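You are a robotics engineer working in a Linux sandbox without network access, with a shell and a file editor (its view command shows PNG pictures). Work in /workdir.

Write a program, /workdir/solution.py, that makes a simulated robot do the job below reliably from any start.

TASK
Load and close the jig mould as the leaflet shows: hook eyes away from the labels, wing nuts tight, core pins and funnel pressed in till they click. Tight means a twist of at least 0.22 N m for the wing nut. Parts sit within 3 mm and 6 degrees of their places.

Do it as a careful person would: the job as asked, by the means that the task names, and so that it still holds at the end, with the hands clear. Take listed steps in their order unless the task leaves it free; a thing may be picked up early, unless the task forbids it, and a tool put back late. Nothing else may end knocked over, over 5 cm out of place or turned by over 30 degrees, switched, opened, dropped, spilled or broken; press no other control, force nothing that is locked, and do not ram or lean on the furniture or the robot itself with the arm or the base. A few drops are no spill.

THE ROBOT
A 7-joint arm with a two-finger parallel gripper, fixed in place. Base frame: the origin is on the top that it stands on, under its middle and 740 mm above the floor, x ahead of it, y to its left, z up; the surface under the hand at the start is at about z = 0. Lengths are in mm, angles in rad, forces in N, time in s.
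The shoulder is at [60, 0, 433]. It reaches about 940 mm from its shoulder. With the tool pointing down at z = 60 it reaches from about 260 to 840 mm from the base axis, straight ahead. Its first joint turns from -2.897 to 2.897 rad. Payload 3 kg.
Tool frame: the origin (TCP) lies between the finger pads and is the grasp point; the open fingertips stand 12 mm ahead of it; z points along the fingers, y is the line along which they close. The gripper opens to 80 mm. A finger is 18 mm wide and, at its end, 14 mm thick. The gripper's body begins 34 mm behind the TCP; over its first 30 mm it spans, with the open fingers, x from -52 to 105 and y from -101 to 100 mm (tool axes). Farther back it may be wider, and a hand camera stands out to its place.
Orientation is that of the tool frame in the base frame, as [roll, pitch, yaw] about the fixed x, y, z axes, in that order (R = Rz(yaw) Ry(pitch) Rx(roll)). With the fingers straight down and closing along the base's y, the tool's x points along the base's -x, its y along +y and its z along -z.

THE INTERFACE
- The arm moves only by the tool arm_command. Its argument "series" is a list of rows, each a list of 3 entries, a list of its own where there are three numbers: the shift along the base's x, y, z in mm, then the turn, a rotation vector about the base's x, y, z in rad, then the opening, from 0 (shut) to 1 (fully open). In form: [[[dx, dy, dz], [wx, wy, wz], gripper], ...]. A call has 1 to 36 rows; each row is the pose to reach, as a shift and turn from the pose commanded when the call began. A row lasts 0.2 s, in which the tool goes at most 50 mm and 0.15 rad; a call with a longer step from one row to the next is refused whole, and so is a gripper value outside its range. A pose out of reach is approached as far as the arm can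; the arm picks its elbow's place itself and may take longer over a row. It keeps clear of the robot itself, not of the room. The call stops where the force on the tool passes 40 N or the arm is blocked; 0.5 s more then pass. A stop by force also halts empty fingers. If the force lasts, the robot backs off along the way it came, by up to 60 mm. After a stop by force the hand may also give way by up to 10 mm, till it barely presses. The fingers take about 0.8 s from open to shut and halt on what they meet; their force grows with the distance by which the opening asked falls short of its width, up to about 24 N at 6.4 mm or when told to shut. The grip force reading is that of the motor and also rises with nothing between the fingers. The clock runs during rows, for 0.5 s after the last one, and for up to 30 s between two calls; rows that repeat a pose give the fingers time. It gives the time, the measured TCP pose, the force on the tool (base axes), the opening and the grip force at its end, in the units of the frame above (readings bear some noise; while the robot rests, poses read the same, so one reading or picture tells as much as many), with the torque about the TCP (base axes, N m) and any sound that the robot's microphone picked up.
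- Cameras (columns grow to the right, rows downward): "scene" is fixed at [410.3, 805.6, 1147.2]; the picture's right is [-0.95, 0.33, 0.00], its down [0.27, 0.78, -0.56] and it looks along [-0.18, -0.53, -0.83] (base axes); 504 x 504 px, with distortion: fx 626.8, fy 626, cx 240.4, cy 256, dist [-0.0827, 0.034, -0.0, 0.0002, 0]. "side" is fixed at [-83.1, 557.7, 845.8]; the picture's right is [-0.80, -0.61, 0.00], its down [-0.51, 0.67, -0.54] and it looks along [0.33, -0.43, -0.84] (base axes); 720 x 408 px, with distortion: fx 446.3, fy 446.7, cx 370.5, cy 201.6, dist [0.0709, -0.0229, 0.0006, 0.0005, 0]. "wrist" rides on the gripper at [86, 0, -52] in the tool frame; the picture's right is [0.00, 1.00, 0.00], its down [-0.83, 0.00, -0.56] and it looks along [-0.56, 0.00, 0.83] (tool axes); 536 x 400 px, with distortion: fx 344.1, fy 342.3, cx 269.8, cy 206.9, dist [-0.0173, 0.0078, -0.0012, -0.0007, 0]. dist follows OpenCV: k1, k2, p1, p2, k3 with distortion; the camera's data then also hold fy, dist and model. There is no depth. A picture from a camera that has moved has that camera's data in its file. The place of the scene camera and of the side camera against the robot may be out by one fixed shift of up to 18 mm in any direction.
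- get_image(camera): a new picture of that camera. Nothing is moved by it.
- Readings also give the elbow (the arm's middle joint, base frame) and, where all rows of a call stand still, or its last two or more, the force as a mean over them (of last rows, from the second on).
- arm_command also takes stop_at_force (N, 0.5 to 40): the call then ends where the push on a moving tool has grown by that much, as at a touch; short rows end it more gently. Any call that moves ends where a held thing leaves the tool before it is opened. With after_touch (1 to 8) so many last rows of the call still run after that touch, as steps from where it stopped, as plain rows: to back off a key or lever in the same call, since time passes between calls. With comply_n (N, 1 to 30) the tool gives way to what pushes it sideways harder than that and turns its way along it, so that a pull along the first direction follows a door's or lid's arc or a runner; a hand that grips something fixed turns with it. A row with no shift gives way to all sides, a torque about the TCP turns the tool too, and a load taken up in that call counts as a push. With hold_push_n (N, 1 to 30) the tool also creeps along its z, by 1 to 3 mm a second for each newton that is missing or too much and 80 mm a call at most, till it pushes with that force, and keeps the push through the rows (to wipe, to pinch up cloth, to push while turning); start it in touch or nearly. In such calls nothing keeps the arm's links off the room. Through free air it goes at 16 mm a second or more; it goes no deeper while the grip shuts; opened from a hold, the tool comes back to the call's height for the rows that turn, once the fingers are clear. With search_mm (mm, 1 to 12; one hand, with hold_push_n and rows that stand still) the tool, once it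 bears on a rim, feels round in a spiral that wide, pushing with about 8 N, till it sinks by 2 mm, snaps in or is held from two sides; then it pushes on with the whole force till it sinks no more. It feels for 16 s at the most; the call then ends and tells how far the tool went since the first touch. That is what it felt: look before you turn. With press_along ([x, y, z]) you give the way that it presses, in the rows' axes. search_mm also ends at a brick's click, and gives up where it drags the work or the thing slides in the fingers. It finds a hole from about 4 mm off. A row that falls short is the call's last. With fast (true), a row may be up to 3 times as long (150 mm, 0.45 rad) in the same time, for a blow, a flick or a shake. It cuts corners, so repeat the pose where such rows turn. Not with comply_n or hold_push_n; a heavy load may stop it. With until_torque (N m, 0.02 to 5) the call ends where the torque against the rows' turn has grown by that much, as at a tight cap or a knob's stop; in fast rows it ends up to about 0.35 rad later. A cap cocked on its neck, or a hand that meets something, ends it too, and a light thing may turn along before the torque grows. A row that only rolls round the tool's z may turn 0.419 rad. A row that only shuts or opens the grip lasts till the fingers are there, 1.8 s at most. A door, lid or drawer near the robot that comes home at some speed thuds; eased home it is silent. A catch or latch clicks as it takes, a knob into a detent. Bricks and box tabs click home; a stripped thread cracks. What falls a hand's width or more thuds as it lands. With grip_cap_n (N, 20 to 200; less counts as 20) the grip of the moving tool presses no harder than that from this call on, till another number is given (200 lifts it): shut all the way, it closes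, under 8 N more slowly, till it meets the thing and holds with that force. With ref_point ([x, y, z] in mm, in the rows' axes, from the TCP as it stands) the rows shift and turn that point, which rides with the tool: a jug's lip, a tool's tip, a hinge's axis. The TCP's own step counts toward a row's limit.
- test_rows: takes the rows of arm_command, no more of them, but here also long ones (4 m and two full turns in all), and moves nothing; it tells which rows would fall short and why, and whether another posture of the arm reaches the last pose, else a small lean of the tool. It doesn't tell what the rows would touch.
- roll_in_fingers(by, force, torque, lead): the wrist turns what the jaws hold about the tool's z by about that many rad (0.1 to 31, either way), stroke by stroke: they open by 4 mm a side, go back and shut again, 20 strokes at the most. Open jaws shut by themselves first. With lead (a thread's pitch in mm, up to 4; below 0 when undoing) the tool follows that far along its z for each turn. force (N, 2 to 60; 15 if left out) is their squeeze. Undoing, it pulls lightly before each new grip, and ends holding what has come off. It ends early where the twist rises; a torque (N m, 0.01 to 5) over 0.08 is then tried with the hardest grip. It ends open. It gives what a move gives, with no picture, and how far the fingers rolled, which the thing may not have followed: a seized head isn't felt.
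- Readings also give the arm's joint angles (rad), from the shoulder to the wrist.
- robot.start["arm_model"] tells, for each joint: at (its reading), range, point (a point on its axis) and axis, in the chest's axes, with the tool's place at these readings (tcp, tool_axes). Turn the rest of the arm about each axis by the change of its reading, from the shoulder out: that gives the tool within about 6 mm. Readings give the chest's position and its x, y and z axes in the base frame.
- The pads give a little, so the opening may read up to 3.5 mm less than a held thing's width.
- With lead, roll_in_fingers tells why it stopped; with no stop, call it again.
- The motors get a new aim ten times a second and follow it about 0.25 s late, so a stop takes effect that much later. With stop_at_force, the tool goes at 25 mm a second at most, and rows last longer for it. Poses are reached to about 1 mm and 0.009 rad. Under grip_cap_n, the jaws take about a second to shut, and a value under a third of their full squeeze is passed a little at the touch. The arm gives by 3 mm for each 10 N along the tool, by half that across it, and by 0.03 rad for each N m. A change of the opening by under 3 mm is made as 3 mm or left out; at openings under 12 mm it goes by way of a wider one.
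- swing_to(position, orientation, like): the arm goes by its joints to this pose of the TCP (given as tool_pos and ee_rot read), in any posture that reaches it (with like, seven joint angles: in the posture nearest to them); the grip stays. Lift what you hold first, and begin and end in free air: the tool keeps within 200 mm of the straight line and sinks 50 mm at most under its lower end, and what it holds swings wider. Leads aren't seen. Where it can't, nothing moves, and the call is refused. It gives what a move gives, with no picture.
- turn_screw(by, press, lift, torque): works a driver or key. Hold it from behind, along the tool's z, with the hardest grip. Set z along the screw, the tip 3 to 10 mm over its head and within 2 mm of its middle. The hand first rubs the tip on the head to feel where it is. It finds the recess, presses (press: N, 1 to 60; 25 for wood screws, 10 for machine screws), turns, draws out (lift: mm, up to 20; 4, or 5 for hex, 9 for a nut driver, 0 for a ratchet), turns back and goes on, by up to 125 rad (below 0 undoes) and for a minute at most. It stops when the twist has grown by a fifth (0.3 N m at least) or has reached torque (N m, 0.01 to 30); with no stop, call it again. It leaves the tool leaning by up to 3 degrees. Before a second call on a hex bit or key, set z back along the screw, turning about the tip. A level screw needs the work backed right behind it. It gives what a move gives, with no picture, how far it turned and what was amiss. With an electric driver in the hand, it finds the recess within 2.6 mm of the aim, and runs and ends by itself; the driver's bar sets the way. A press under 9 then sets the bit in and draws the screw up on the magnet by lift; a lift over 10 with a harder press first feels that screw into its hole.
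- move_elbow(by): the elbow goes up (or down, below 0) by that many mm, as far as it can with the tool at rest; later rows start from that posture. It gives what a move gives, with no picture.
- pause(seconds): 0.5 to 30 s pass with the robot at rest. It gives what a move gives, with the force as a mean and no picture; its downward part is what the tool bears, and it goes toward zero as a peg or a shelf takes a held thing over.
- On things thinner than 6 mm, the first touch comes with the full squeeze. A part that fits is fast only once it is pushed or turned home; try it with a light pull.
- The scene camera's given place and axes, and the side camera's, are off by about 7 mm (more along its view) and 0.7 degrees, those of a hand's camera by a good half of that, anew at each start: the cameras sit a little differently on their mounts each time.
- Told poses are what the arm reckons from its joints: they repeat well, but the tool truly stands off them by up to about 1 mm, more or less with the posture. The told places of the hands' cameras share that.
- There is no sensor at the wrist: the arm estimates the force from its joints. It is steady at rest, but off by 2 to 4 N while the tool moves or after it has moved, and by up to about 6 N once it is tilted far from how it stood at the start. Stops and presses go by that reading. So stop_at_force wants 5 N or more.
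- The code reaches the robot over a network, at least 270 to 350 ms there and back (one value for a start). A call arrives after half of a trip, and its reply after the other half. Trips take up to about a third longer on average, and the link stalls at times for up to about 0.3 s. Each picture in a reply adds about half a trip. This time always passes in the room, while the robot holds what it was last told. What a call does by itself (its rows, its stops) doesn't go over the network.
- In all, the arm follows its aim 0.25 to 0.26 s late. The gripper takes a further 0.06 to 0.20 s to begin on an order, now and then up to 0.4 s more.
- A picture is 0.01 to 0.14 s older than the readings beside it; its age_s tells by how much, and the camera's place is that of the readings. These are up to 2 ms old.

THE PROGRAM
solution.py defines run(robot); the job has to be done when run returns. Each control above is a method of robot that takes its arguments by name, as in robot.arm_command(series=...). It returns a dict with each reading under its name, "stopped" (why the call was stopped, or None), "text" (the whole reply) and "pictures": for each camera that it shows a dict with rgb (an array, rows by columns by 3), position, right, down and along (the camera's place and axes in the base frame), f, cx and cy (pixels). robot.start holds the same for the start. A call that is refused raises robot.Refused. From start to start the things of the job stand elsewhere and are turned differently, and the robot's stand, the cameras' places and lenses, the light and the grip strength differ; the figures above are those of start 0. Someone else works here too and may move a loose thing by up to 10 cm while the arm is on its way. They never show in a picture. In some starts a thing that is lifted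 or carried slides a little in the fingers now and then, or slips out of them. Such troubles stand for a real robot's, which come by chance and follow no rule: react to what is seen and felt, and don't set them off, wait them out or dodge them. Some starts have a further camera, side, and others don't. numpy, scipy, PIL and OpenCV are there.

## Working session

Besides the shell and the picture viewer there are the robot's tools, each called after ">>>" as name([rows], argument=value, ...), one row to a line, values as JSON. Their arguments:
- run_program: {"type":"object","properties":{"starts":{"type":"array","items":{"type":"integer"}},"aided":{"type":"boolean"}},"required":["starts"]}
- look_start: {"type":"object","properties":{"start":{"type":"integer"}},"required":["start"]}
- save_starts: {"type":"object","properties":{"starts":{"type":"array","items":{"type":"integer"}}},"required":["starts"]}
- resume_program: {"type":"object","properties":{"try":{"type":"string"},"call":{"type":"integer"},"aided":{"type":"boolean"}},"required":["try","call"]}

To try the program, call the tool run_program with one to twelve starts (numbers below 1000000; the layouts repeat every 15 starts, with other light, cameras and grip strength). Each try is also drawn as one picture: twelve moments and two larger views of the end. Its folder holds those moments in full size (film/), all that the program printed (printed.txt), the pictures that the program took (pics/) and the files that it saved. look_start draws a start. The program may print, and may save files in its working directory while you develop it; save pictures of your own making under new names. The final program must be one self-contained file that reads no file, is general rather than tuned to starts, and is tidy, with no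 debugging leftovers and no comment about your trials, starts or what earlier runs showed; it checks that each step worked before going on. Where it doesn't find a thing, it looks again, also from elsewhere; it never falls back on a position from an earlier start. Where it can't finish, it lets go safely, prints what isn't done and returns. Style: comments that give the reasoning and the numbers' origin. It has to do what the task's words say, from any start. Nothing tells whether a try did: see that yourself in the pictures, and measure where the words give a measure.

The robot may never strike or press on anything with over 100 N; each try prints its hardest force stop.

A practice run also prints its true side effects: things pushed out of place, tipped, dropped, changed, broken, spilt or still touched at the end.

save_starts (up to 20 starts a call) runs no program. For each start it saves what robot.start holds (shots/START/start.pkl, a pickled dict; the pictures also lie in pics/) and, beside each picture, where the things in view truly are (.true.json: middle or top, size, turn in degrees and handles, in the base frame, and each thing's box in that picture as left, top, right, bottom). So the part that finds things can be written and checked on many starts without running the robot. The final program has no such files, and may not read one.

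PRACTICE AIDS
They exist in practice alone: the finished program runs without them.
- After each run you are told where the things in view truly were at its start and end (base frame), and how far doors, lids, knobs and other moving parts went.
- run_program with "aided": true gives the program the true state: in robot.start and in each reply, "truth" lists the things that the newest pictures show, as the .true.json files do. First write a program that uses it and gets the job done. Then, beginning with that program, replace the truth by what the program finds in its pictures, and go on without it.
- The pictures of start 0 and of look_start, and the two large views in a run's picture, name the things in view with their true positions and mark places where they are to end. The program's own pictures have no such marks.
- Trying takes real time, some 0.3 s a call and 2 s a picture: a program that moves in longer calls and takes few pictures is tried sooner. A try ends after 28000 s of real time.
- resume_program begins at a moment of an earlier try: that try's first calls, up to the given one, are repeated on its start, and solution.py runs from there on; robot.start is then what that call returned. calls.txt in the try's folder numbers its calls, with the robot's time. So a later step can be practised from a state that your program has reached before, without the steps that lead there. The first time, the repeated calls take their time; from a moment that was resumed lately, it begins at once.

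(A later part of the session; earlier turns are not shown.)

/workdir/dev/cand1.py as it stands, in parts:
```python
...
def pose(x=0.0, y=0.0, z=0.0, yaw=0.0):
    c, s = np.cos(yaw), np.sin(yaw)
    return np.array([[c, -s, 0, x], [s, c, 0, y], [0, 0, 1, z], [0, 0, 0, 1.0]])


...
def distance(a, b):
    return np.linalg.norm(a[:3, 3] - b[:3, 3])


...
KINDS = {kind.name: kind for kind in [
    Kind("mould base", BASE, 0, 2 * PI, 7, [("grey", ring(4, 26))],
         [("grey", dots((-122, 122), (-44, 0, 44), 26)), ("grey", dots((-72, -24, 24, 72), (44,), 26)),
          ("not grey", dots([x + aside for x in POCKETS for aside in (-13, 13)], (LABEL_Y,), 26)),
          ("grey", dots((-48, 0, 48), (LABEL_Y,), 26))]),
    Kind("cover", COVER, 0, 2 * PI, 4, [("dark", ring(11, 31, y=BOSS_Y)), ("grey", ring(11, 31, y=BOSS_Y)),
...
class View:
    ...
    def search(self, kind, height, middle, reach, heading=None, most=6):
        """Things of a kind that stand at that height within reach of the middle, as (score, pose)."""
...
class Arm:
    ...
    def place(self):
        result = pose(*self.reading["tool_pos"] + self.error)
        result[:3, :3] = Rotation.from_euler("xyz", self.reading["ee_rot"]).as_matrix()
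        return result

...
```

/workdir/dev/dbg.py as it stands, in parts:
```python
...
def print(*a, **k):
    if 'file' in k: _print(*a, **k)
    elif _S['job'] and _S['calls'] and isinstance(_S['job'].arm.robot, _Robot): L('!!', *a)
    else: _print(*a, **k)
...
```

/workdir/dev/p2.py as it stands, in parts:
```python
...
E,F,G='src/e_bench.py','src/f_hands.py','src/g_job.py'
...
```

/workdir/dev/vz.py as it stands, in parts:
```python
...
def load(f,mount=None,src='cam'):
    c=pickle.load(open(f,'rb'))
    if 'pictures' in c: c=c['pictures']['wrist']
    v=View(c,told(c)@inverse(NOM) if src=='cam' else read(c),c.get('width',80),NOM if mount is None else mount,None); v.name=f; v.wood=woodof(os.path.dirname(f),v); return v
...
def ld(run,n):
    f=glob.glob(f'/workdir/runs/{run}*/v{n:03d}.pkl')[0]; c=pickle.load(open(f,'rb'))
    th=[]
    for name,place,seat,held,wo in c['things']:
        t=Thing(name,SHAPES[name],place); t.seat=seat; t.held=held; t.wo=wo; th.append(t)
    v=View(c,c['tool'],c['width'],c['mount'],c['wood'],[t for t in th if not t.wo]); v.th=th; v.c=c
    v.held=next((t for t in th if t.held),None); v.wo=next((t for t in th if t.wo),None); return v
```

```bash
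cd /workdir; python3 - <<'E'
import json,glob,numpy as np
for s in sorted(glob.glob('shots/*'),key=lambda s:int(s.split('/')[1]))[:16]:
    T=[]
    for f in glob.glob(s+'/pics/*.true.json'):
        j=json.load(open(f))
        j=j if isinstance(j,list) else j.get('things',j)
        for t in j:
            if not any(t['name']==u['name'] and t['centre']==u['centre'] for u in T): T.append(t)
    if s.endswith('/1'): print(sorted({t['name'] for t in T}))
    def P(k): return np.array([t['centre'][:2] for t in T if k in t['name']],float)
    try:
        p,d,f=P('core'),P('dowel'),P('funnel')
        m=p.mean(0); al,ac=np.linalg.svd(p-m)[2]
        al=al*np.sign((f[0]-m)@al); ac=ac*np.sign((f[0]-m)@ac)
        print(s,len(p),[np.round([(x-m)@al,(x-m)@ac],1).tolist() for x in [*p,*d,*f]], np.sign(al[0]*ac[1]-al[1]*ac[0]))
    except Exception as e: print(s,e,len(P('core')),len(P('dowel')),len(P('funnel')))
E
grep -h "survey" runs/050_start164/log.txt | head -3; sed -n 1,30p runs/050_start164/log.txt | cut -c1-200
```

```text
shots/0 1-dimensional array given. Array must be at least two-dimensional 0 2 0
['cavity insert', 'dowel pin', 'heavy jig hook', 'mould base', 'mould cover', 'thick washer', 'wing nut']
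shots/1 1-dimensional array given. Array must be at least two-dimensional 0 2 0
shots/2 1-dimensional array given. Array must be at least two-dimensional 0 2 0
shots/3 1-dimensional array given. Array must be at least two-dimensional 0 2 0
shots/4 1-dimensional array given. Array must be at least two-dimensional 0 2 0
shots/5 1-dimensional array given. Array must be at least two-dimensional 0 2 0
shots/6 1-dimensional array given. Array must be at least two-dimensional 0 2 0
shots/7 1-dimensional array given. Array must be at least two-dimensional 0 2 0
shots/8 1-dimensional array given. Array must be at least two-dimensional 0 2 0
shots/9 1-dimensional array given. Array must be at least two-dimensional 0 2 0
shots/10 1-dimensional array given. Array must be at least two-dimensional 0 2 0
shots/11 index 0 is out of bounds for axis 0 with size 0 1 2 0
shots/12 1-dimensional array given. Array must be at least two-dimensional 0 2 0
shots/13 1-dimensional array given. Array must be at least two-dimensional 0 2 0
shots/14 1-dimensional array given. Array must be at least two-dimensional 0 2 0
shots/15 1-dimensional array given. Array must be at least two-dimensional 0 2 0
[60] survey 18 views; mount [-3.7  1.3  1.6 -0.1  0.   0.4] strangers 31 cpu 61
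[572] survey 13 views; mount [-3.7  1.3  1.6 -0.1  0.   0.4] strangers 31 cpu 116
[624] survey 13 views; mount [-3.7  1.3  1.6 -0.1  0.   0.4] strangers 31 cpu 132
[0] == 0 finding the parts t 0.0 cpu 0 wall 0 09:04
[60] survey 18 views; mount [-3.7  1.3  1.6 -0.1  0.   0.4] strangers 31 cpu 61
[60]     mould base 288,-56,-135; leaflet 485,-244,-133; cover 442,-161,-127; red insert 313,189,-145; blue insert 543,5,-131; yellow insert 540,115,-133; green insert 387,113,-125; core pin 280,-264,
[60] == 1 insert 1 t 113.4 cpu 62 wall 240 
[63]    swing [-0.093, 0.353, 0.122, 2.747, -0.857, 0.058, -0.086]
[68]  v19 measure red insert True err [-1.4 -0.5 -0. ] -0.3
[70]  v20 measure red insert True err [-1.3 -0.6 -0. ] -0.3
[72]    cmd {'stop_at_force': 7} z 31.2 F [-0.5, -2.2, 0.7] T 0.11 w 48.0 
[73]    cmd {'stop_at_force': 6} z 24.0 F [-0.7, -2.4, 0.4] T 0.02 w 48.0 
[74]  closed red insert w 31.0 of 31.5
[76]  picked red insert [  0.  -14.   23.5 180.    0.   90. ] w 31.0 q [ 0.18  0.34  0.23  2.78 -1.25  0.09 -0.53]
[80]  v21 held 0.88 [ 0.1 -0.   0.8 -0.1 -0.5 -0.2] err [-1.8  0.4 -0.2] 0.0
[80]  v21 mould 0.92 [288.69 -56.72  -0.28] -135.02
[83]  v22 held 0.87 [ 0.1 -0.   0.8 -0.1 -0.7 -0.2] err [-1.5  0.3 -0.8] -0.1
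[83]  v22 mould 0.8 [288.8  -56.78  -0.05] -135.02
[85]    cmd {'stop_at_force': 6} z 47.5 F [-0.7, -1.6, -1.2] T 0.14 w 31.0 stopped in row 9: the force on the tool changed by as much a
[86]    cmd {'hold_push_n': 12} z 46.5 F [-0.5, -3.3, 1.9] T 0.01 w 31.0 stopped in row 3: the force on the tool passed its limit at 
[87]  v23 held 0.87 [ 0.2 -0.   0.8 -0.1 -0.7 -0.1] err [-1.4  0.3 -0.6] -0.2
[87]  let go at 4.4
[93]    cmd {'stop_at_force': 6} z 50.5 F [-0.9, -1.2, 0.1] T -0.01 w 12.1 stopped in row 11: the force on the tool changed by as much 
[94]    cmd {'hold_push_n': 10.0} z 49.4 F [-0.6, -1.6, 11.9] T 0.0 w 12.1 
[95]    cmd {'hold_push_n': 16.0} z 49.4 F [1.8, -1.2, 16.5] T -0.04 w 12.1 
[96]    cmd {'hold_push_n': 22.0} z 49.3 F [1.4, -2.1, 23.0] T -0.01 w 12.1 
[97]    cmd {'hold_push_n': 28.0} z 49.2 F [0.3, -3.1, 29.3] T 0.0 w 12.1 
[99]  pushed 1.3 False
[103]    cmd {'stop_at_force': 6} z 48.5 F [-1.7, -0.8, 0.6] T 0.11 w 12.1 stopped in row 12: the force on the tool changed by as much 
[104]    cmd {'hold_push_n': 10.0} z 48.2 F [-2.7, -1.6, 13.4] T 0.12 w 12.1 
[105]    cmd {'hold_push_n': 16.0} z 48.2 F [-3.0, -1.8, 16.6] T 0.09 w 12.1 
[106]    cmd {'hold_push_n': 22.0} z 48.2 F [-3.4, -2.3, 23.1] T 0.1 w 12.1 
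[107]    cmd {'hold_push_n': 28.0} z 48.2 F [-3.6, -2.7, 26.2] T 0.1 w 12.1 <stdin>:13: RuntimeWarning: Mean of empty slice.
numpy/_core/_methods.py:144: RuntimeWarning: invalid value encountered in scalar divide
  ret = ret.dtype.type(ret / rcount)
```

```bash
cd /workdir; python3 - <<'E'
import re,glob,numpy as np
for f in sorted(glob.glob('runs/04[6-9]*/log.txt')+glob.glob('runs/050*/log.txt')):
    L=[l for l in open(f) if 'mould base' in l and 'leaflet' in l]
    if not L: continue
    l=L[0]
    def P(k): return np.array([(float(a),float(b)) for a,b in re.findall(k+r' (-?\d+),(-?\d+)',l)])
    try:
        p,d,fu=P('core pin'),P('dowel'),P('funnel')
        m=p.mean(0); al,ac=np.linalg.svd(p-m)[2]
        al=al*np.sign((fu[0]-m)@al); ac=ac*np.sign((fu[0]-m)@ac)
        s=int(f.split('start')[1].split('/')[0])
        print(s,s%15,sorted([np.round([(x-m)@al,(x-m)@ac]).astype(int).tolist() for x in p]),sorted([np.round([(x-m)@al,(x-m)@ac]).astype(int).tolist() for x in d]),np.round([(fu[0]-m)@al,(fu[0]-m)@ac]), np.sign(al[0]*ac[1]-al[1]*ac[0]))
    except Exception as e: print(f,e)
E
cat dev/vz.py | head -60; cat dev/dbg.py | head -120
```

```text
103 13 [[-72, 0], [-24, 0], [24, 0], [72, 0]] [[-72, 56], [-24, 55]] [48. 55.] 1.0
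91 1 [[-72, 0], [-25, 0], [25, 0], [72, 0]] [[-72, 56], [-24, 56]] [49. 55.] 1.0
92 2 [[-72, 0], [-24, 0], [24, 0], [72, 0]] [[-71, 55], [-24, 55]] [48. 56.] 1.0
96 6 [[-72, 0], [-24, 0], [24, 0], [72, 0]] [[-72, 54], [-24, 55]] [47. 55.] 1.0
97 7 [[-72, 0], [-24, 0], [24, 0], [72, 0]] [[-23, 56]] [49. 55.] 1.0
99 9 [[-72, 0], [-24, 0], [24, 0], [72, 0]] [[-72, 56], [-23, 55]] [49. 55.] 1.0
106 1 [[-72, 0], [-24, 0], [24, 0], [72, 0]] [[-73, 56], [-24, 55]] [48. 55.] 1.0
107 2 [[-72, 0], [-24, 0], [24, 0], [72, 0]] [[-72, 55], [-24, 56]] [48. 56.] 1.0
109 4 [[-72, 0], [-24, 0], [24, 0], [72, 0]] [[-72, 54], [-25, 55]] [48. 55.] 1.0
111 6 [[-72, 0], [-24, 0], [24, 0], [72, 0]] [[-72, 55], [-24, 55]] [47. 55.] 1.0
112 7 [[-72, 0], [-24, 0], [24, 0], [72, 0]] [[-781, 318], [-23, 56]] [50. 56.] 1.0
114 9 [[-72, 0], [-24, 0], [24, 0], [72, 0]] [[-72, 55], [-24, 55]] [48. 56.] 1.0
122 2 [[-72, 0], [-24, 0], [24, 0], [72, 0]] [[-71, 55], [-23, 55]] [48. 54.] 1.0
124 4 [[-72, 0], [-24, 0], [24, 0], [72, 0]] [[-72, 54], [-23, 54]] [47. 55.] 1.0
125 5 [[-72, 0], [-25, 0], [24, 0], [72, 0]] [[-72, 56], [-23, 55]] [48. 55.] 1.0
126 6 [[-73, 0], [-23, 0], [24, 1], [72, 0]] [[-72, 54], [-24, 55]] [48. 55.] 1.0
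127 7 [[-72, 0], [-24, 0], [24, 0], [72, 0]] [[-71, 55], [-23, 55]] [48. 56.] 1.0
128 8 [[-72, 0], [-24, 0], [24, 0], [72, 0]] [[-72, 55], [-24, 55]] [48. 55.] 1.0
135 0 [[-72, 0], [-23, 0], [24, 0], [72, 0]] [[-71, 55], [-24, 55]] [49. 55.] 1.0
137 2 [[-72, 0], [-24, 0], [24, 0], [72, 0]] [[-72, 56], [-24, 56]] [48. 55.] 1.0
139 4 [[-72, 0], [-24, 0], [24, 0], [72, 0]] [[-71, 55], [-24, 56]] [48. 55.] 1.0
140 5 [[-72, 0], [-24, 0], [24, 0], [72, 0]] [[-72, 57], [-24, 56]] [48. 55.] 1.0
141 6 [[-72, 0], [-24, 0], [24, 0], [72, 0]] [[-72, 55], [-24, 55]] [48. 55.] 1.0
142 7 [[-71, 0], [-24, 0], [24, 0], [71, 0]] [[-72, 55], [-24, 55]] [48. 56.] 1.0
143 8 [[-71, 0], [-24, 0], [24, 0], [72, 0]] [[-72, 56], [-24, 56]] [48. 55.] 1.0
145 10 [[-72, 0], [-24, 0], [24, 0], [72, 0]] [[-72, 56], [-24, 56]] [49. 55.] 1.0
152 2 [[-72, 0], [-24, 0], [24, 0], [72, 0]] [[-72, 55], [-23, 56]] [48. 56.] 1.0
154 4 [[-71, 0], [-25, 0], [24, 0], [72, 0]] [[-73, 56], [-24, 54]] [49. 56.] 1.0
155 5 [[-71, 0], [-24, 0], [24, 0], [72, 0]] [[-72, 55], [-23, 55]] [48. 55.] 1.0
161 11 [[-71, 0], [-24, 0], [24, 0], [71, 0]] [[-72, 55], [-25, 55]] [48. 55.] 1.0
162 12 [[-72, 0], [-24, 0], [24, 0], [72, 0]] [[-72, 56], [-24, 56]] [47. 56.] 1.0
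164 14 [[-72, 0], [-24, 0], [24, 0], [72, 0]] [[-72, 56]] [48. 56.] 1.0
import os,sys,pickle,glob,time; sys.path.insert(0,'/workdir')
import solution as S
from solution import *
np.set_printoptions(precision=2,suppress=True,linewidth=180)
NOM=np.eye(4); NOM[:3,:3]=np.array([[0,1,0],[-.827,0,-.5622],[-.5622,0,.827]]).T; NOM[:3,3]=[86.2,0,-51.9]
def told(c):
    T=np.eye(4); u,_,v=np.linalg.svd(np.array([c['right'],c['down'],c['along']]).T); T[:3,:3]=u@v; T[:3,3]=c['position']; return T
def read(c):
    T=pose(*c['tool_pos']); T[:3,:3]=Rotation.from_euler('xyz',c['ee_rot']).as_matrix(); return T
_W={}
def woodof(d,v):
    if d not in _W:
        F=sorted(glob.glob(d+'/t?.pkl')) or sorted(glob.glob('/workdir/runs/005_start0/[wni]*.pkl'))
        _W[d]=np.median(np.concatenate([chroma(np.log(pickle.load(open(f,'rb'))['rgb'][::4,::4]+14.)).reshape(-1,2) for f in F]),0)
    return _W[d]
def load(f,mount=None,src='cam'):
    c=pickle.load(open(f,'rb'))
    if 'pictures' in c: c=c['pictures']['wrist']
    v=View(c,told(c)@inverse(NOM) if src=='cam' else read(c),c.get('width',80),NOM if mount is None else mount,None); v.name=f; v.wood=woodof(os.path.dirname(f),v); return v
def truths(d):
    T={}
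    for f in glob.glob(d+'/*.pkl'):
        for t in pickle.load(open(f,'rb')).get('truth') or []: T[(t['name'],tuple(t['centre'][:2]))]=t
    return list(T.values())
def tpose(t,z=None): return pose(*t['centre'][:2],t['foot_top_z'][0] if z is None else z,np.radians(t['yaw']))
def P6(T): return np.r_[T[:3,3],np.degrees(Rotation.from_matrix(T[:3,:3]).as_euler('xyz'))]
def draw(v,items,k=3,crop=True,pad=14,text=None):
    im=cv2.resize(v.picture['rgb'][:,:,::-1],None,fx=k,fy=k,interpolation=cv2.INTER_CUBIC); im=(255*(im/255.)**0.7).astype(np.uint8); U=[]
    for shape,place in items:
        e=v.visible_edges(shape,place,next((t for t in v.things if t.place is place),None)); uv=v.pixels(apply(place,e[:,:3])); U.append(uv)
        for a,b in uv: cv2.circle(im,(int((a+.5)*k),int((b+.5)*k)),1,(0,255,0),-1)
    U=np.vstack(U) if U else []
    if crop and len(U):
        lo=np.clip(U.min(0)-pad,0,[535,399])*k; hi=np.clip(U.max(0)+pad,0,[535,399])*k; im=im[int(lo[1]):int(hi[1])+1,int(lo[0]):int(hi[0])+1].copy()
    if text: cv2.putText(im,text,(2,12),0,.42,(0,255,255))
    return im
def tile(ims,out='/workdir/view/m1.png',W=1900):
    rows=[];cur=[];w=0
    for im in ims:
        im=im[:,:W]
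        if w+im.shape[1]>W: rows.append(cur);cur=[];w=0
        cur.append(im);w+=im.shape[1]
    rows.append(cur); o=[]
    for r in rows:
        h=max(i.shape[0] for i in r); x=np.hstack([np.pad(i,((0,h-i.shape[0]),(0,0),(0,0))) for i in r]); o.append(np.pad(x,((0,2),(0,W-x.shape[1]),(0,0))))
    cv2.imwrite(out,np.vstack(o))
DIRS=sorted(glob.glob('/workdir/runs/029*')+glob.glob('/workdir/runs/031*'))
SHAPES={'rack':RACK,'holder':HOLDER,**{k:v.shape for k,v in KINDS.items()}}
def ld(run,n):
    f=glob.glob(f'/workdir/runs/{run}*/v{n:03d}.pkl')[0]; c=pickle.load(open(f,'rb'))
    th=[]
    for name,place,seat,held,wo in c['things']:
        t=Thing(name,SHAPES[name],place); t.seat=seat; t.held=held; t.wo=wo; th.append(t)
    v=View(c,c['tool'],c['width'],c['mount'],c['wood'],[t for t in th if not t.wo]); v.th=th; v.c=c
    v.held=next((t for t in th if t.held),None); v.wo=next((t for t in th if t.wo),None); return v


# ---- development only
import pickle as _pk, time as _tm, functools as _ft, traceback as _tb
np.set_printoptions(precision=2, suppress=True, linewidth=200)
_LOG = open('log.txt', 'w'); _S = dict(n=0, calls=0, truth=[], job=None, t0=_tm.process_time(), w0=_tm.time())
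def L(*a): print(f"[{_S['calls']}]", *a, file=_LOG, flush=True)
def P6(T): return np.r_[T[:3, 3], np.degrees(Rotation.from_matrix(T[:3, :3]).as_euler('xyz'))].round(1)
_TN = {'mould base': 'mould base', 'cover': 'mould cover', 'hook': 'heavy jig hook', 'dowel': 'dowel pin', 'washer': 'thick washer', 'wing nut': 'wing nut'}
_H = {'mould base': 31.5, 'cover': 15.8, 'hook': 1.1, 'dowel': 20, 'washer': 4, 'wing nut': 10.5}
def vs(thing):
    c = apply(thing.place, [0, 0, _H.get(thing.name, 9)])
    T = [t for t in _S['truth'] if t['name'] == _TN.get(thing.name, 'cavity insert' if 'insert' in thing.name else '')]
    if not T: return ''
    t = min(T, key=lambda t: np.linalg.norm(c - t['centre']))
    return f"err {(c - t['centre']).round(1)} {np.degrees(wrapped(yaw_of(thing.place) - np.radians(t['yaw']))) if thing.name in KINDS and KINDS[thing.name].period else 0:.1f}"
class _Robot:
    def __init__(s, r): s.r = r; s.start = r.start; s.Refused = r.Refused
    def __getattr__(s, name):
        f = getattr(s.r, name)
        def call(**k):
            _S['calls'] += 1; r = f(**k)
            if r.get('truth'): _S['truth'] = r['truth']
            if name == 'arm_command':
                o = {a: b for a, b in k.items() if a not in ('series', 'press_along')}
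                x = [w for w in ('heard', 'left the tool', 'out of reach') if w in r['text']]
                if o.keys() - {'until_torque'} or x or r['stopped'] or np.hypot(*r['force'][:2]) > 10:
                    L('   cmd', o, 'z', round(r['tool_pos'][2] + _S['job'].arm.error[2], 1), 'F', r['force'], 'T', r['torque'][2], 'w', r['width'], (r['stopped'] or '')[:60], *[r['text'][r['text'].index(w):][:30].split('\n')[0] for w in x])
                if 'left the tool' in r['text'] and _S['job'].bench.held: L('!! DROP', _S['job'].bench.held.name, 'at', r['tool_pos'], 't', r['time_s'], r['text'][r['text'].find('heard'):][:60] if 'heard' in r['text'] else '')
            if name == 'swing_to': L('   swing', r['joint angles'])
            if name == 'test_rows' and 'short' in r['text'] and TESTS: L('   test', len(k['series']), r['text'][:330].replace('\n', ' '))
            return r
        return call
def _wrap(cls, name, after=None, before=None):
    f = getattr(cls, name)
    @_ft.wraps(f)
    def g(self, *a, **k):
        if before: before(self, *a, **k)
        r = f(self, *a, **k)
        if after: after(self, r, *a, **k)
        return r
    setattr(cls, name, g)
def _look(b, v, without=None):
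    _S['n'] += 1
    c = dict(v.picture, tool=v.tool, width=v.opening, mount=b.mount, wood=b.wood, truth=_S['truth'], call=_S['calls'], in_hand=b.in_hand,
             things=[(t.name, t.place, t.seat, t is b.held, t is without or t.astray) for t in b.things])
    _pk.dump(c, open(f"v{_S['n']:03d}.pkl", 'wb'))
_wrap(Bench, 'look', _look)
def _survey(b, r, wanted):
    L('survey', len(b.views), 'views; mount', P6(inverse(TOLD_MOUNT) @ b.mount), 'strangers', len(b.strangers), 'cpu', round(_tm.process_time() - _S['t0']))
    L('   ', '; '.join(f"{t.name} {t.place[0,3]:.0f},{t.place[1,3]:.0f},{np.degrees(yaw_of(t.place)):.0f}" for t in b.things if t.seat is None))
_wrap(Bench, 'survey', _survey)
_wrap(Bench, 'measure', lambda b, r, t, *a: L(f" v{_S['n']} measure", t.name, r, vs(t)))
_wrap(Bench, 'fit_mould', lambda b, r, v: L(f" v{_S['n']} mould", round(r, 2), b.mould.place[:3, 3], round(np.degrees(yaw_of(b.mould.place)), 2)))
_wrap(Bench, 'measure_held', lambda b, r, v: L(f" v{_S['n']} held", round(r, 2), P6(b.in_hand @ _S['job'].hands.grip.place), vs(b.held)))
_wrap(Hands, 'pick', lambda h, r, t, g: L(' picked', t.name, P6(g.place), 'w', h.arm.width, 'q', h.arm.joints))
_wrap(Hands, 'let_go', None, lambda h, s, *m: L(' let go at', round(h.above(s), 1)))
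_wrap(Job, 'push_home', lambda j, r, *a: L(' pushed', round(r, 1), j.arm.clicked))
_touching = Job.touching
@contextlib.contextmanager
def _touch(j, t, s, o):
    with _touching(j, t, s, o) as p:
        a = p(); yield p
        if t.shape is HOOK: L(' touched', s, round(a, 1), round(p(), 1), j.arm.reading['force'])
Job.touching = _touch
_wrap(Job, 'inspect', lambda j, r, t: L(f" v{_S['n']} inspect", None if r is None else P6(r), vs(t)))
_wrap(Job, 'measure_nut', lambda j, r, t: L(f" v{_S['n']} nut gap", round(r, 2), round(np.degrees(yaw_of(t.place))), vs(t)))
_wrap(Job, 'leave_nut', lambda j, r, t, a: L(f" stroke {(a - yaw_of(j.arm.place) + .3) % (2 * PI) - .3:.1f} borne {r:.2f} w {_S['w']}"), lambda j, *a: _S.update(w=j.arm.width))
_wrap(Hands, 'draw_mould', None, lambda h, g, n: L(' draw to', g))
_wrap(Hands, 'put_back', None, lambda h: L(' put back'))
_wrap(Job, 'wrist_range', lambda j, r: L(' range', np.array(r)))
_wrap(Bench, 'follow', lambda b, r, t, *a: L(f" v{_S['n']} follow", t.name, P6(t.place), vs(t)))
_wrap(Hands, 'slide', lambda h, r, t, s, *a: L(' slid', t.name, np.array(s), r), lambda h, t, s, *a: L(' slide', t.name, P6(t.place), np.array(s)))
_SH = {k: v for k, v in globals().items() if isinstance(v, Shape)}
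class _P(_pk.Pickler):
    def persistent_id(s, o):
        if isinstance(o, Shape): return next(k for k, v in _SH.items() if v is o)
        if isinstance(o, _Robot): return 'robot'
        if isinstance(o, View): return 'view'
        if isinstance(o, (Job, Arm, Bench, Hands)): return type(o).__name__
        if isinstance(o, (Thing, Chain, Grip)):
            if id(o) in s.seen: return ('ref', id(o))
            s.seen[id(o)] = o; return ('obj', id(o), type(o).__name__, o.__dict__)
def _save(job, k):
    with open(f'state_{k:02d}.pk', 'wb') as f:
        p = _P(f); p.seen = {}
        p.dump(dict(step=k, call=_S['calls'], n=_S['n'], parts=[{a: b for a, b in o.__dict__.items() if a != 'reading'} for o in (job, job.arm, job.bench, job.hands)]))
def _load(job, robot):
    import io, base64, zlib
    seen = {}
    class U(_pk.Unpickler):
        def persistent_load(s, i):
            if isinstance(i, str): return {**_SH, 'robot': robot, 'view': None, 'Job': job, 'Arm': job.arm, 'Bench': job.bench, 'Hands': job.hands}[i]
            if i[0] == 'obj':
                seen[i[1]] = o = object.__new__(globals()[i[2]]); o.__dict__.update(i[3])
            return seen[i[1]]
    d = U(io.BytesIO(zlib.decompress(base64.b64decode(STATE)))).load()
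    for o, p in zip((job, job.arm, job.bench, job.hands), d['parts']): o.__dict__.update(p)
    job.bench.views = []; _S.update(calls=d['call'], n=d['n']); return d['step']
_wrap(Bench, 'find_again', lambda b, r, t, s: L(f" v{_S['n']} refound", t.name, P6(t.place), vs(t), 'cpu', round(_tm.process_time() - _S['t0'])), lambda b, t, s: L(f" v{_S['n']} seek", t.name, t.middle))
_wrap(Hands, 'set_aside', None, lambda h, roll, w: L(' set aside', roll))
_wrap(Hands, 'set_down', None, lambda h, p: L(' set down', P6(p)))
_wrap(Hands, 'close_on', lambda h, r, t, g, *a: L(' closed', t.name, 'w', h.arm.width, 'of', g.width))
_steps = Job.steps
def _logged(job):
    first = _load(job, job.arm.robot) if STATE else 0
    S = [(k, s) for k, s in enumerate(_steps(job))][first:STOP]
    _S['todo'] = [(k, s[0]) for k, s in S if k not in SKIP]
    return [s for k, s in S if k not in SKIP]
Job.steps = _logged
_persist = Job.persist
def _go_on(job, *a):
    k, name = _S['todo'].pop(0); _save(job, k); _S['k'] = k
    L('==', k, name, 't', job.arm.reading['time_s'], 'cpu', round(_tm.process_time() - _S['t0']), 'wall', round(_tm.time() - _S['w0']), _tm.strftime('%H:%M') if k < 1 else '')
    if not GO_ON: return _persist(job, *a)
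    try: _persist(job, *a)
    except Exception as e:
        L('!! FAILED', repr(e), _tb.format_exc()[-500:] if not isinstance(e, Trouble) else '')
        try: job.empty_hand()
        except Exception as e: L('!! FAILED to empty', repr(e)); job.bench.held = None
```

```bash
cd /workdir; cp -r src dev/src_bak_052; cd dev; cat > t54.py <<'E'
from vz import *
import re
from multiprocessing import Pool
def holes(things):
    pins=np.array([t.place[:2,3] for t in things if t.name=='core pin' and t.seat is None]); f=[t.place[:2,3] for t in things if t.name=='funnel']
    if len(pins)!=4 or not f: return None
    m=pins.mean(0); al=np.linalg.svd(pins-m)[2][0]; al=al*np.sign(al@(f[0]-m))
    P=pose(*m,7,np.arctan2(al[1],al[0]))
    return [P@pose(x,55.3) for x in (-72,-24)]
def one(run):
    out=[]
    F=sorted(glob.glob(f'/workdir/runs/{run}/v*.pkl')); G=[[]]
    for k in range(1,len(F)+1):
        try: c=pickle.load(open(f'/workdir/runs/{run}/v{k:03d}.pkl','rb'))
        except Exception: continue
        if c['position'][2]>300: G[-1].append(k)
        elif G[-1]: G.append([])
    for g in [g for g in G if len(g)>4]:
        try: last=ld(run,g[-1]+1)
        except Exception: continue
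        H=holes(last.th)
        if H is None: continue
        V=[]
        for k in g:
            v=ld(run,k); v.wood=last.wood; v.camera=v.tool@last.c['mount']; v.things=[]; V.append(v)
        seated=sum(t.name=='dowel' and t.seat is not None for t in last.th)
        R=[sorted([round(float(s),2) for v in V for s,p in v.search(KINDS['dowel'],7,h[:2,3],4,most=1) if distance(p,h)<4])[::-1] for h in H]
        out.append(f'{run} seated {seated} {R}')
    return out
if __name__=='__main__':
    runs=[os.path.basename(r) for r in sorted(glob.glob('/workdir/runs/04[6-9]*')+glob.glob('/workdir/runs/050*'))[::-1] if os.path.exists(r+'/v001.pkl')]
    with Pool(4) as p:
        for o in p.imap(one,runs): print(*o,sep='\n',flush=True)
E
nproc; time timeout 500 python3 t54.py 2>&1 | grep -v '^$'
```

```text
2
050_start164 seated 0 [[0.61, 0.54, 0.52, 0.51, 0.49, 0.49, 0.49, 0.41, 0.29], [0.5, 0.49, 0.48, 0.46, 0.46, 0.46, 0.42, 0.4, 0.32]]
050_start164 seated 1 [[], [0.56, 0.54, 0.51, 0.5, 0.5, 0.5, 0.49, 0.49, 0.48, 0.47, 0.46, 0.46, 0.46, 0.46, 0.42, 0.41, 0.41, 0.4, 0.33, 0.3, 0.3]]
050_start162 seated 0 [[0.66, 0.57, 0.51, 0.5, 0.44, 0.43], [0.61, 0.53, 0.49, 0.47, 0.45, 0.33]]
050_start162 seated 2 [[], []]
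050_start161 seated 0 [[0.59, 0.58, 0.57, 0.56, 0.53, 0.51], [0.61, 0.53, 0.49, 0.46, 0.44]]
050_start161 seated 0 [[0.63, 0.58, 0.57, 0.54, 0.53, 0.52, 0.52, 0.46], [0.59, 0.59, 0.53, 0.51, 0.5, 0.49, 0.49]]
050_start155 seated 0 [[0.62, 0.57, 0.57, 0.52, 0.52, 0.49], [0.59, 0.57, 0.54, 0.52, 0.52, 0.51]]
050_start154 seated 0 [[0.61, 0.59, 0.58, 0.58, 0.53, 0.53, 0.52, 0.49, 0.47], [0.63, 0.57, 0.54, 0.48, 0.47, 0.45, 0.41, 0.36]]
050_start154 seated 0 [[0.59, 0.58, 0.55, 0.55, 0.53, 0.52], [0.66, 0.61, 0.51, 0.46, 0.45, 0.37]]
050_start152 seated 0 [[0.74, 0.58, 0.55, 0.52, 0.49, 0.45], [0.6, 0.51, 0.5, 0.47, 0.46, 0.31]]
050_start150 seated 0 [[0.62, 0.59, 0.59, 0.59, 0.56, 0.53, 0.4], [0.58, 0.56, 0.54, 0.53, 0.48, 0.44, 0.3]]
049_start145 seated 0 [[0.55, 0.54, 0.53, 0.52, 0.51, 0.5, 0.48, 0.47, 0.44, 0.35], [0.6, 0.51, 0.48, 0.48, 0.48, 0.44, 0.41, 0.4, 0.23]]
049_start143 seated 0 [[0.58, 0.55, 0.55, 0.54, 0.54, 0.54, 0.54, 0.5, 0.47], [0.6, 0.51, 0.49, 0.47, 0.46, 0.45, 0.42, 0.34]]
049_start142 seated 0 [[0.64, 0.57, 0.53, 0.48, 0.45, 0.39], [0.58, 0.53, 0.52, 0.51, 0.45]]
049_start141 seated 0 [[0.62, 0.6, 0.54, 0.52, 0.5], [0.58, 0.54, 0.49, 0.47, 0.46]]
049_start141 seated 0 [[0.6, 0.59, 0.53, 0.5, 0.47], [0.58, 0.56, 0.52, 0.5, 0.49]]
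049_start140 seated 0 [[0.62, 0.61, 0.58, 0.57, 0.53, 0.48], [0.58, 0.56, 0.51, 0.47, 0.44, 0.35]]
049_start140 seated 0 [[0.55, 0.54, 0.53, 0.47], [0.62, 0.57, 0.52]]
049_start139 seated 0 [[0.61, 0.56, 0.55, 0.51, 0.5, 0.49, 0.48, 0.48, 0.47], [0.63, 0.53, 0.52, 0.51, 0.49, 0.47, 0.42, 0.41]]
049_start137 seated 0 [[0.55, 0.54, 0.53, 0.52, 0.49, 0.49, 0.45, 0.43, 0.43], [0.52, 0.49, 0.48, 0.46, 0.45, 0.45, 0.45, 0.42, 0.28]]
049_start135 seated 0 [[0.62, 0.6, 0.57, 0.56, 0.56, 0.54, 0.28], [0.61, 0.58, 0.57, 0.48, 0.45, 0.43]]
049_start135 seated 0 [[0.68, 0.65, 0.59, 0.58, 0.58, 0.57, 0.45, 0.34], []]
048_start128 seated 0 [[0.67, 0.64, 0.61, 0.6, 0.59, 0.59, 0.57, 0.56, 0.55], [0.6, 0.59, 0.58, 0.57, 0.51, 0.48, 0.48, 0.46]]
048_start127 seated 0 [[0.66, 0.59, 0.49, 0.49, 0.43, 0.3], [0.56, 0.52, 0.5, 0.49, 0.46]]
048_start127 seated 0 [[0.67, 0.61, 0.5, 0.46, 0.44, 0.41], [0.53, 0.52, 0.51, 0.5, 0.45]]
048_start126 seated 0 [[0.59, 0.58, 0.57, 0.53, 0.46, 0.22], [0.55, 0.52, 0.48, 0.48, 0.47]]
048_start126 seated 2 [[], []]
048_start126 seated 2 [[], []]
048_start126 seated 2 [[], []]
048_start125 seated 0 [[0.71, 0.61, 0.6, 0.49, 0.49, 0.47], [0.62, 0.61, 0.56, 0.53, 0.52, 0.5]]
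048_start124 seated 0 [[0.64, 0.64, 0.63, 0.54, 0.52, 0.52, 0.51, 0.5, 0.5], [0.64, 0.6, 0.53, 0.48, 0.47, 0.45, 0.44, 0.42]]
048_start122 seated 0 [[0.61, 0.6, 0.52, 0.51, 0.51, 0.48, 0.47, 0.46, 0.45], [0.53, 0.5, 0.48, 0.46, 0.46, 0.46, 0.45, 0.43, 0.28]]
047_start114 seated 0 [[0.65, 0.62, 0.55, 0.55, 0.55, 0.49, 0.47, 0.46], [0.56, 0.55, 0.54, 0.51, 0.51, 0.49, 0.47]]
047_start112 seated 0 [[0.61, 0.6, 0.46, 0.45, 0.43, 0.4], [0.54, 0.52, 0.52, 0.49, 0.44]]
047_start112 seated 0 [[0.63, 0.53, 0.46, 0.42, 0.4, 0.4], [0.56, 0.52, 0.49, 0.48, 0.43]]
047_start111 seated 0 [[0.64, 0.55, 0.53, 0.5, 0.47], [0.57, 0.56, 0.48, 0.47, 0.47]]
047_start111 seated 0 [[0.63, 0.51, 0.5, 0.49, 0.42], [0.58, 0.54, 0.48, 0.45, 0.43]]
047_start109 seated 0 [[0.53, 0.49, 0.49, 0.48, 0.46, 0.44, 0.43, 0.41, 0.41], [0.54, 0.47, 0.46, 0.43, 0.41, 0.4, 0.37, 0.35]]
047_start109 seated 0 [[0.56, 0.54, 0.49, 0.48, 0.48, 0.44], [0.49, 0.47, 0.46, 0.43, 0.4, 0.4]]
047_start107 seated 0 [[0.56, 0.53, 0.52, 0.48, 0.4, 0.39], [0.58, 0.52, 0.51, 0.5, 0.44, 0.26]]
047_start106 seated 0 [[0.65, 0.64, 0.6, 0.59, 0.56, 0.56, 0.54, 0.54, 0.52, 0.2], [0.65, 0.6, 0.55, 0.55, 0.53, 0.53, 0.52, 0.52, 0.48, 0.2]]
046_start99 seated 0 [[0.59, 0.58, 0.56, 0.56, 0.5, 0.49, 0.46, 0.45], [0.61, 0.56, 0.55, 0.53, 0.52, 0.46, 0.43]]
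046_start99 seated 2 [[], []]
046_start99 seated 2 [[], []]
046_start99 seated 2 [[], []]
046_start99 seated 2 [[], []]
046_start99 seated 2 [[], []]
046_start99 seated 2 [[], []]
046_start99 seated 2 [[], []]
046_start99 seated 2 [[], []]
046_start97 seated 0 [[0.61, 0.57, 0.54, 0.48, 0.46, 0.43], [0.55, 0.48, 0.48, 0.45, 0.44, 0.31]]
046_start97 seated 0 [[0.61, 0.58, 0.58, 0.58, 0.58, 0.54, 0.52, 0.52, 0.49, 0.49, 0.48, 0.46, 0.46, 0.44, 0.44, 0.44, 0.43, 0.39], [0.55, 0.55, 0.53, 0.53, 0.52, 0.51, 0.51, 0.49, 0.47, 0.46, 0.44, 0.44, 0.42, 0.41, 0.41, 0.29, 0.27, 0.24]]
046_start97 seated 1 [[0.6, 0.53, 0.48, 0.48, 0.46, 0.46], []]
046_start96 seated 0 [[0.59, 0.52], [0.64, 0.54]]
046_start92 seated 0 [[0.57, 0.56, 0.48, 0.47, 0.41, 0.4], [0.56, 0.51, 0.49, 0.42, 0.42, 0.36]]
046_start92 seated 0 [[0.55, 0.52, 0.51, 0.5, 0.48, 0.47, 0.43], [0.53, 0.52, 0.51, 0.49, 0.48, 0.39]]
046_start92 seated 2 [[], []]
046_start92 seated 2 [[], []]
046_start92 seated 2 [[], []]
046_start92 seated 2 [[], []]
046_start92 seated 2 [[], []]
046_start92 seated 2 [[], []]
046_start92 seated 2 [[], []]
046_start92 seated 2 [[], []]
046_start92 seated 2 [[], []]
046_start92 seated 2 [[], []]
046_start92 seated 2 [[], []]
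046_start92 seated 2 [[], []]
046_start92 seated 2 [[], []]
046_start92 seated 2 [[], []]
046_start92 seated 2 [[], []]
046_start92 seated 2 [[], []]
046_start92 seated 2 [[], []]
046_start92 seated 2 [[], []]
046_start92 seated 2 [[], []]
046_start91 seated 0 [[0.58, 0.55, 0.54, 0.53, 0.51, 0.5, 0.5, 0.46, 0.44, 0.21], [0.58, 0.52, 0.5, 0.46, 0.46, 0.45, 0.45, 0.44, 0.43, 0.26]]
046_start91 seated 0 [[0.56, 0.55, 0.54, 0.54, 0.52, 0.51, 0.5, 0.49, 0.49, 0.48, 0.48, 0.47, 0.46, 0.46, 0.28, 0.15], [0.61, 0.59, 0.52, 0.5, 0.49, 0.49, 0.48, 0.45, 0.43, 0.43, 0.42, 0.37, 0.35, 0.33, 0.23, 0.17]]
046_start91 seated 1 [[0.59, 0.54, 0.53, 0.51, 0.51, 0.47, 0.44, 0.22], []]
046_start103 seated 0 [[0.62, 0.56, 0.55, 0.54, 0.53, 0.44], [0.56, 0.51, 0.47, 0.45, 0.42]]
real	0m50.562s
user	1m12.967s
sys	0m10.344s
```

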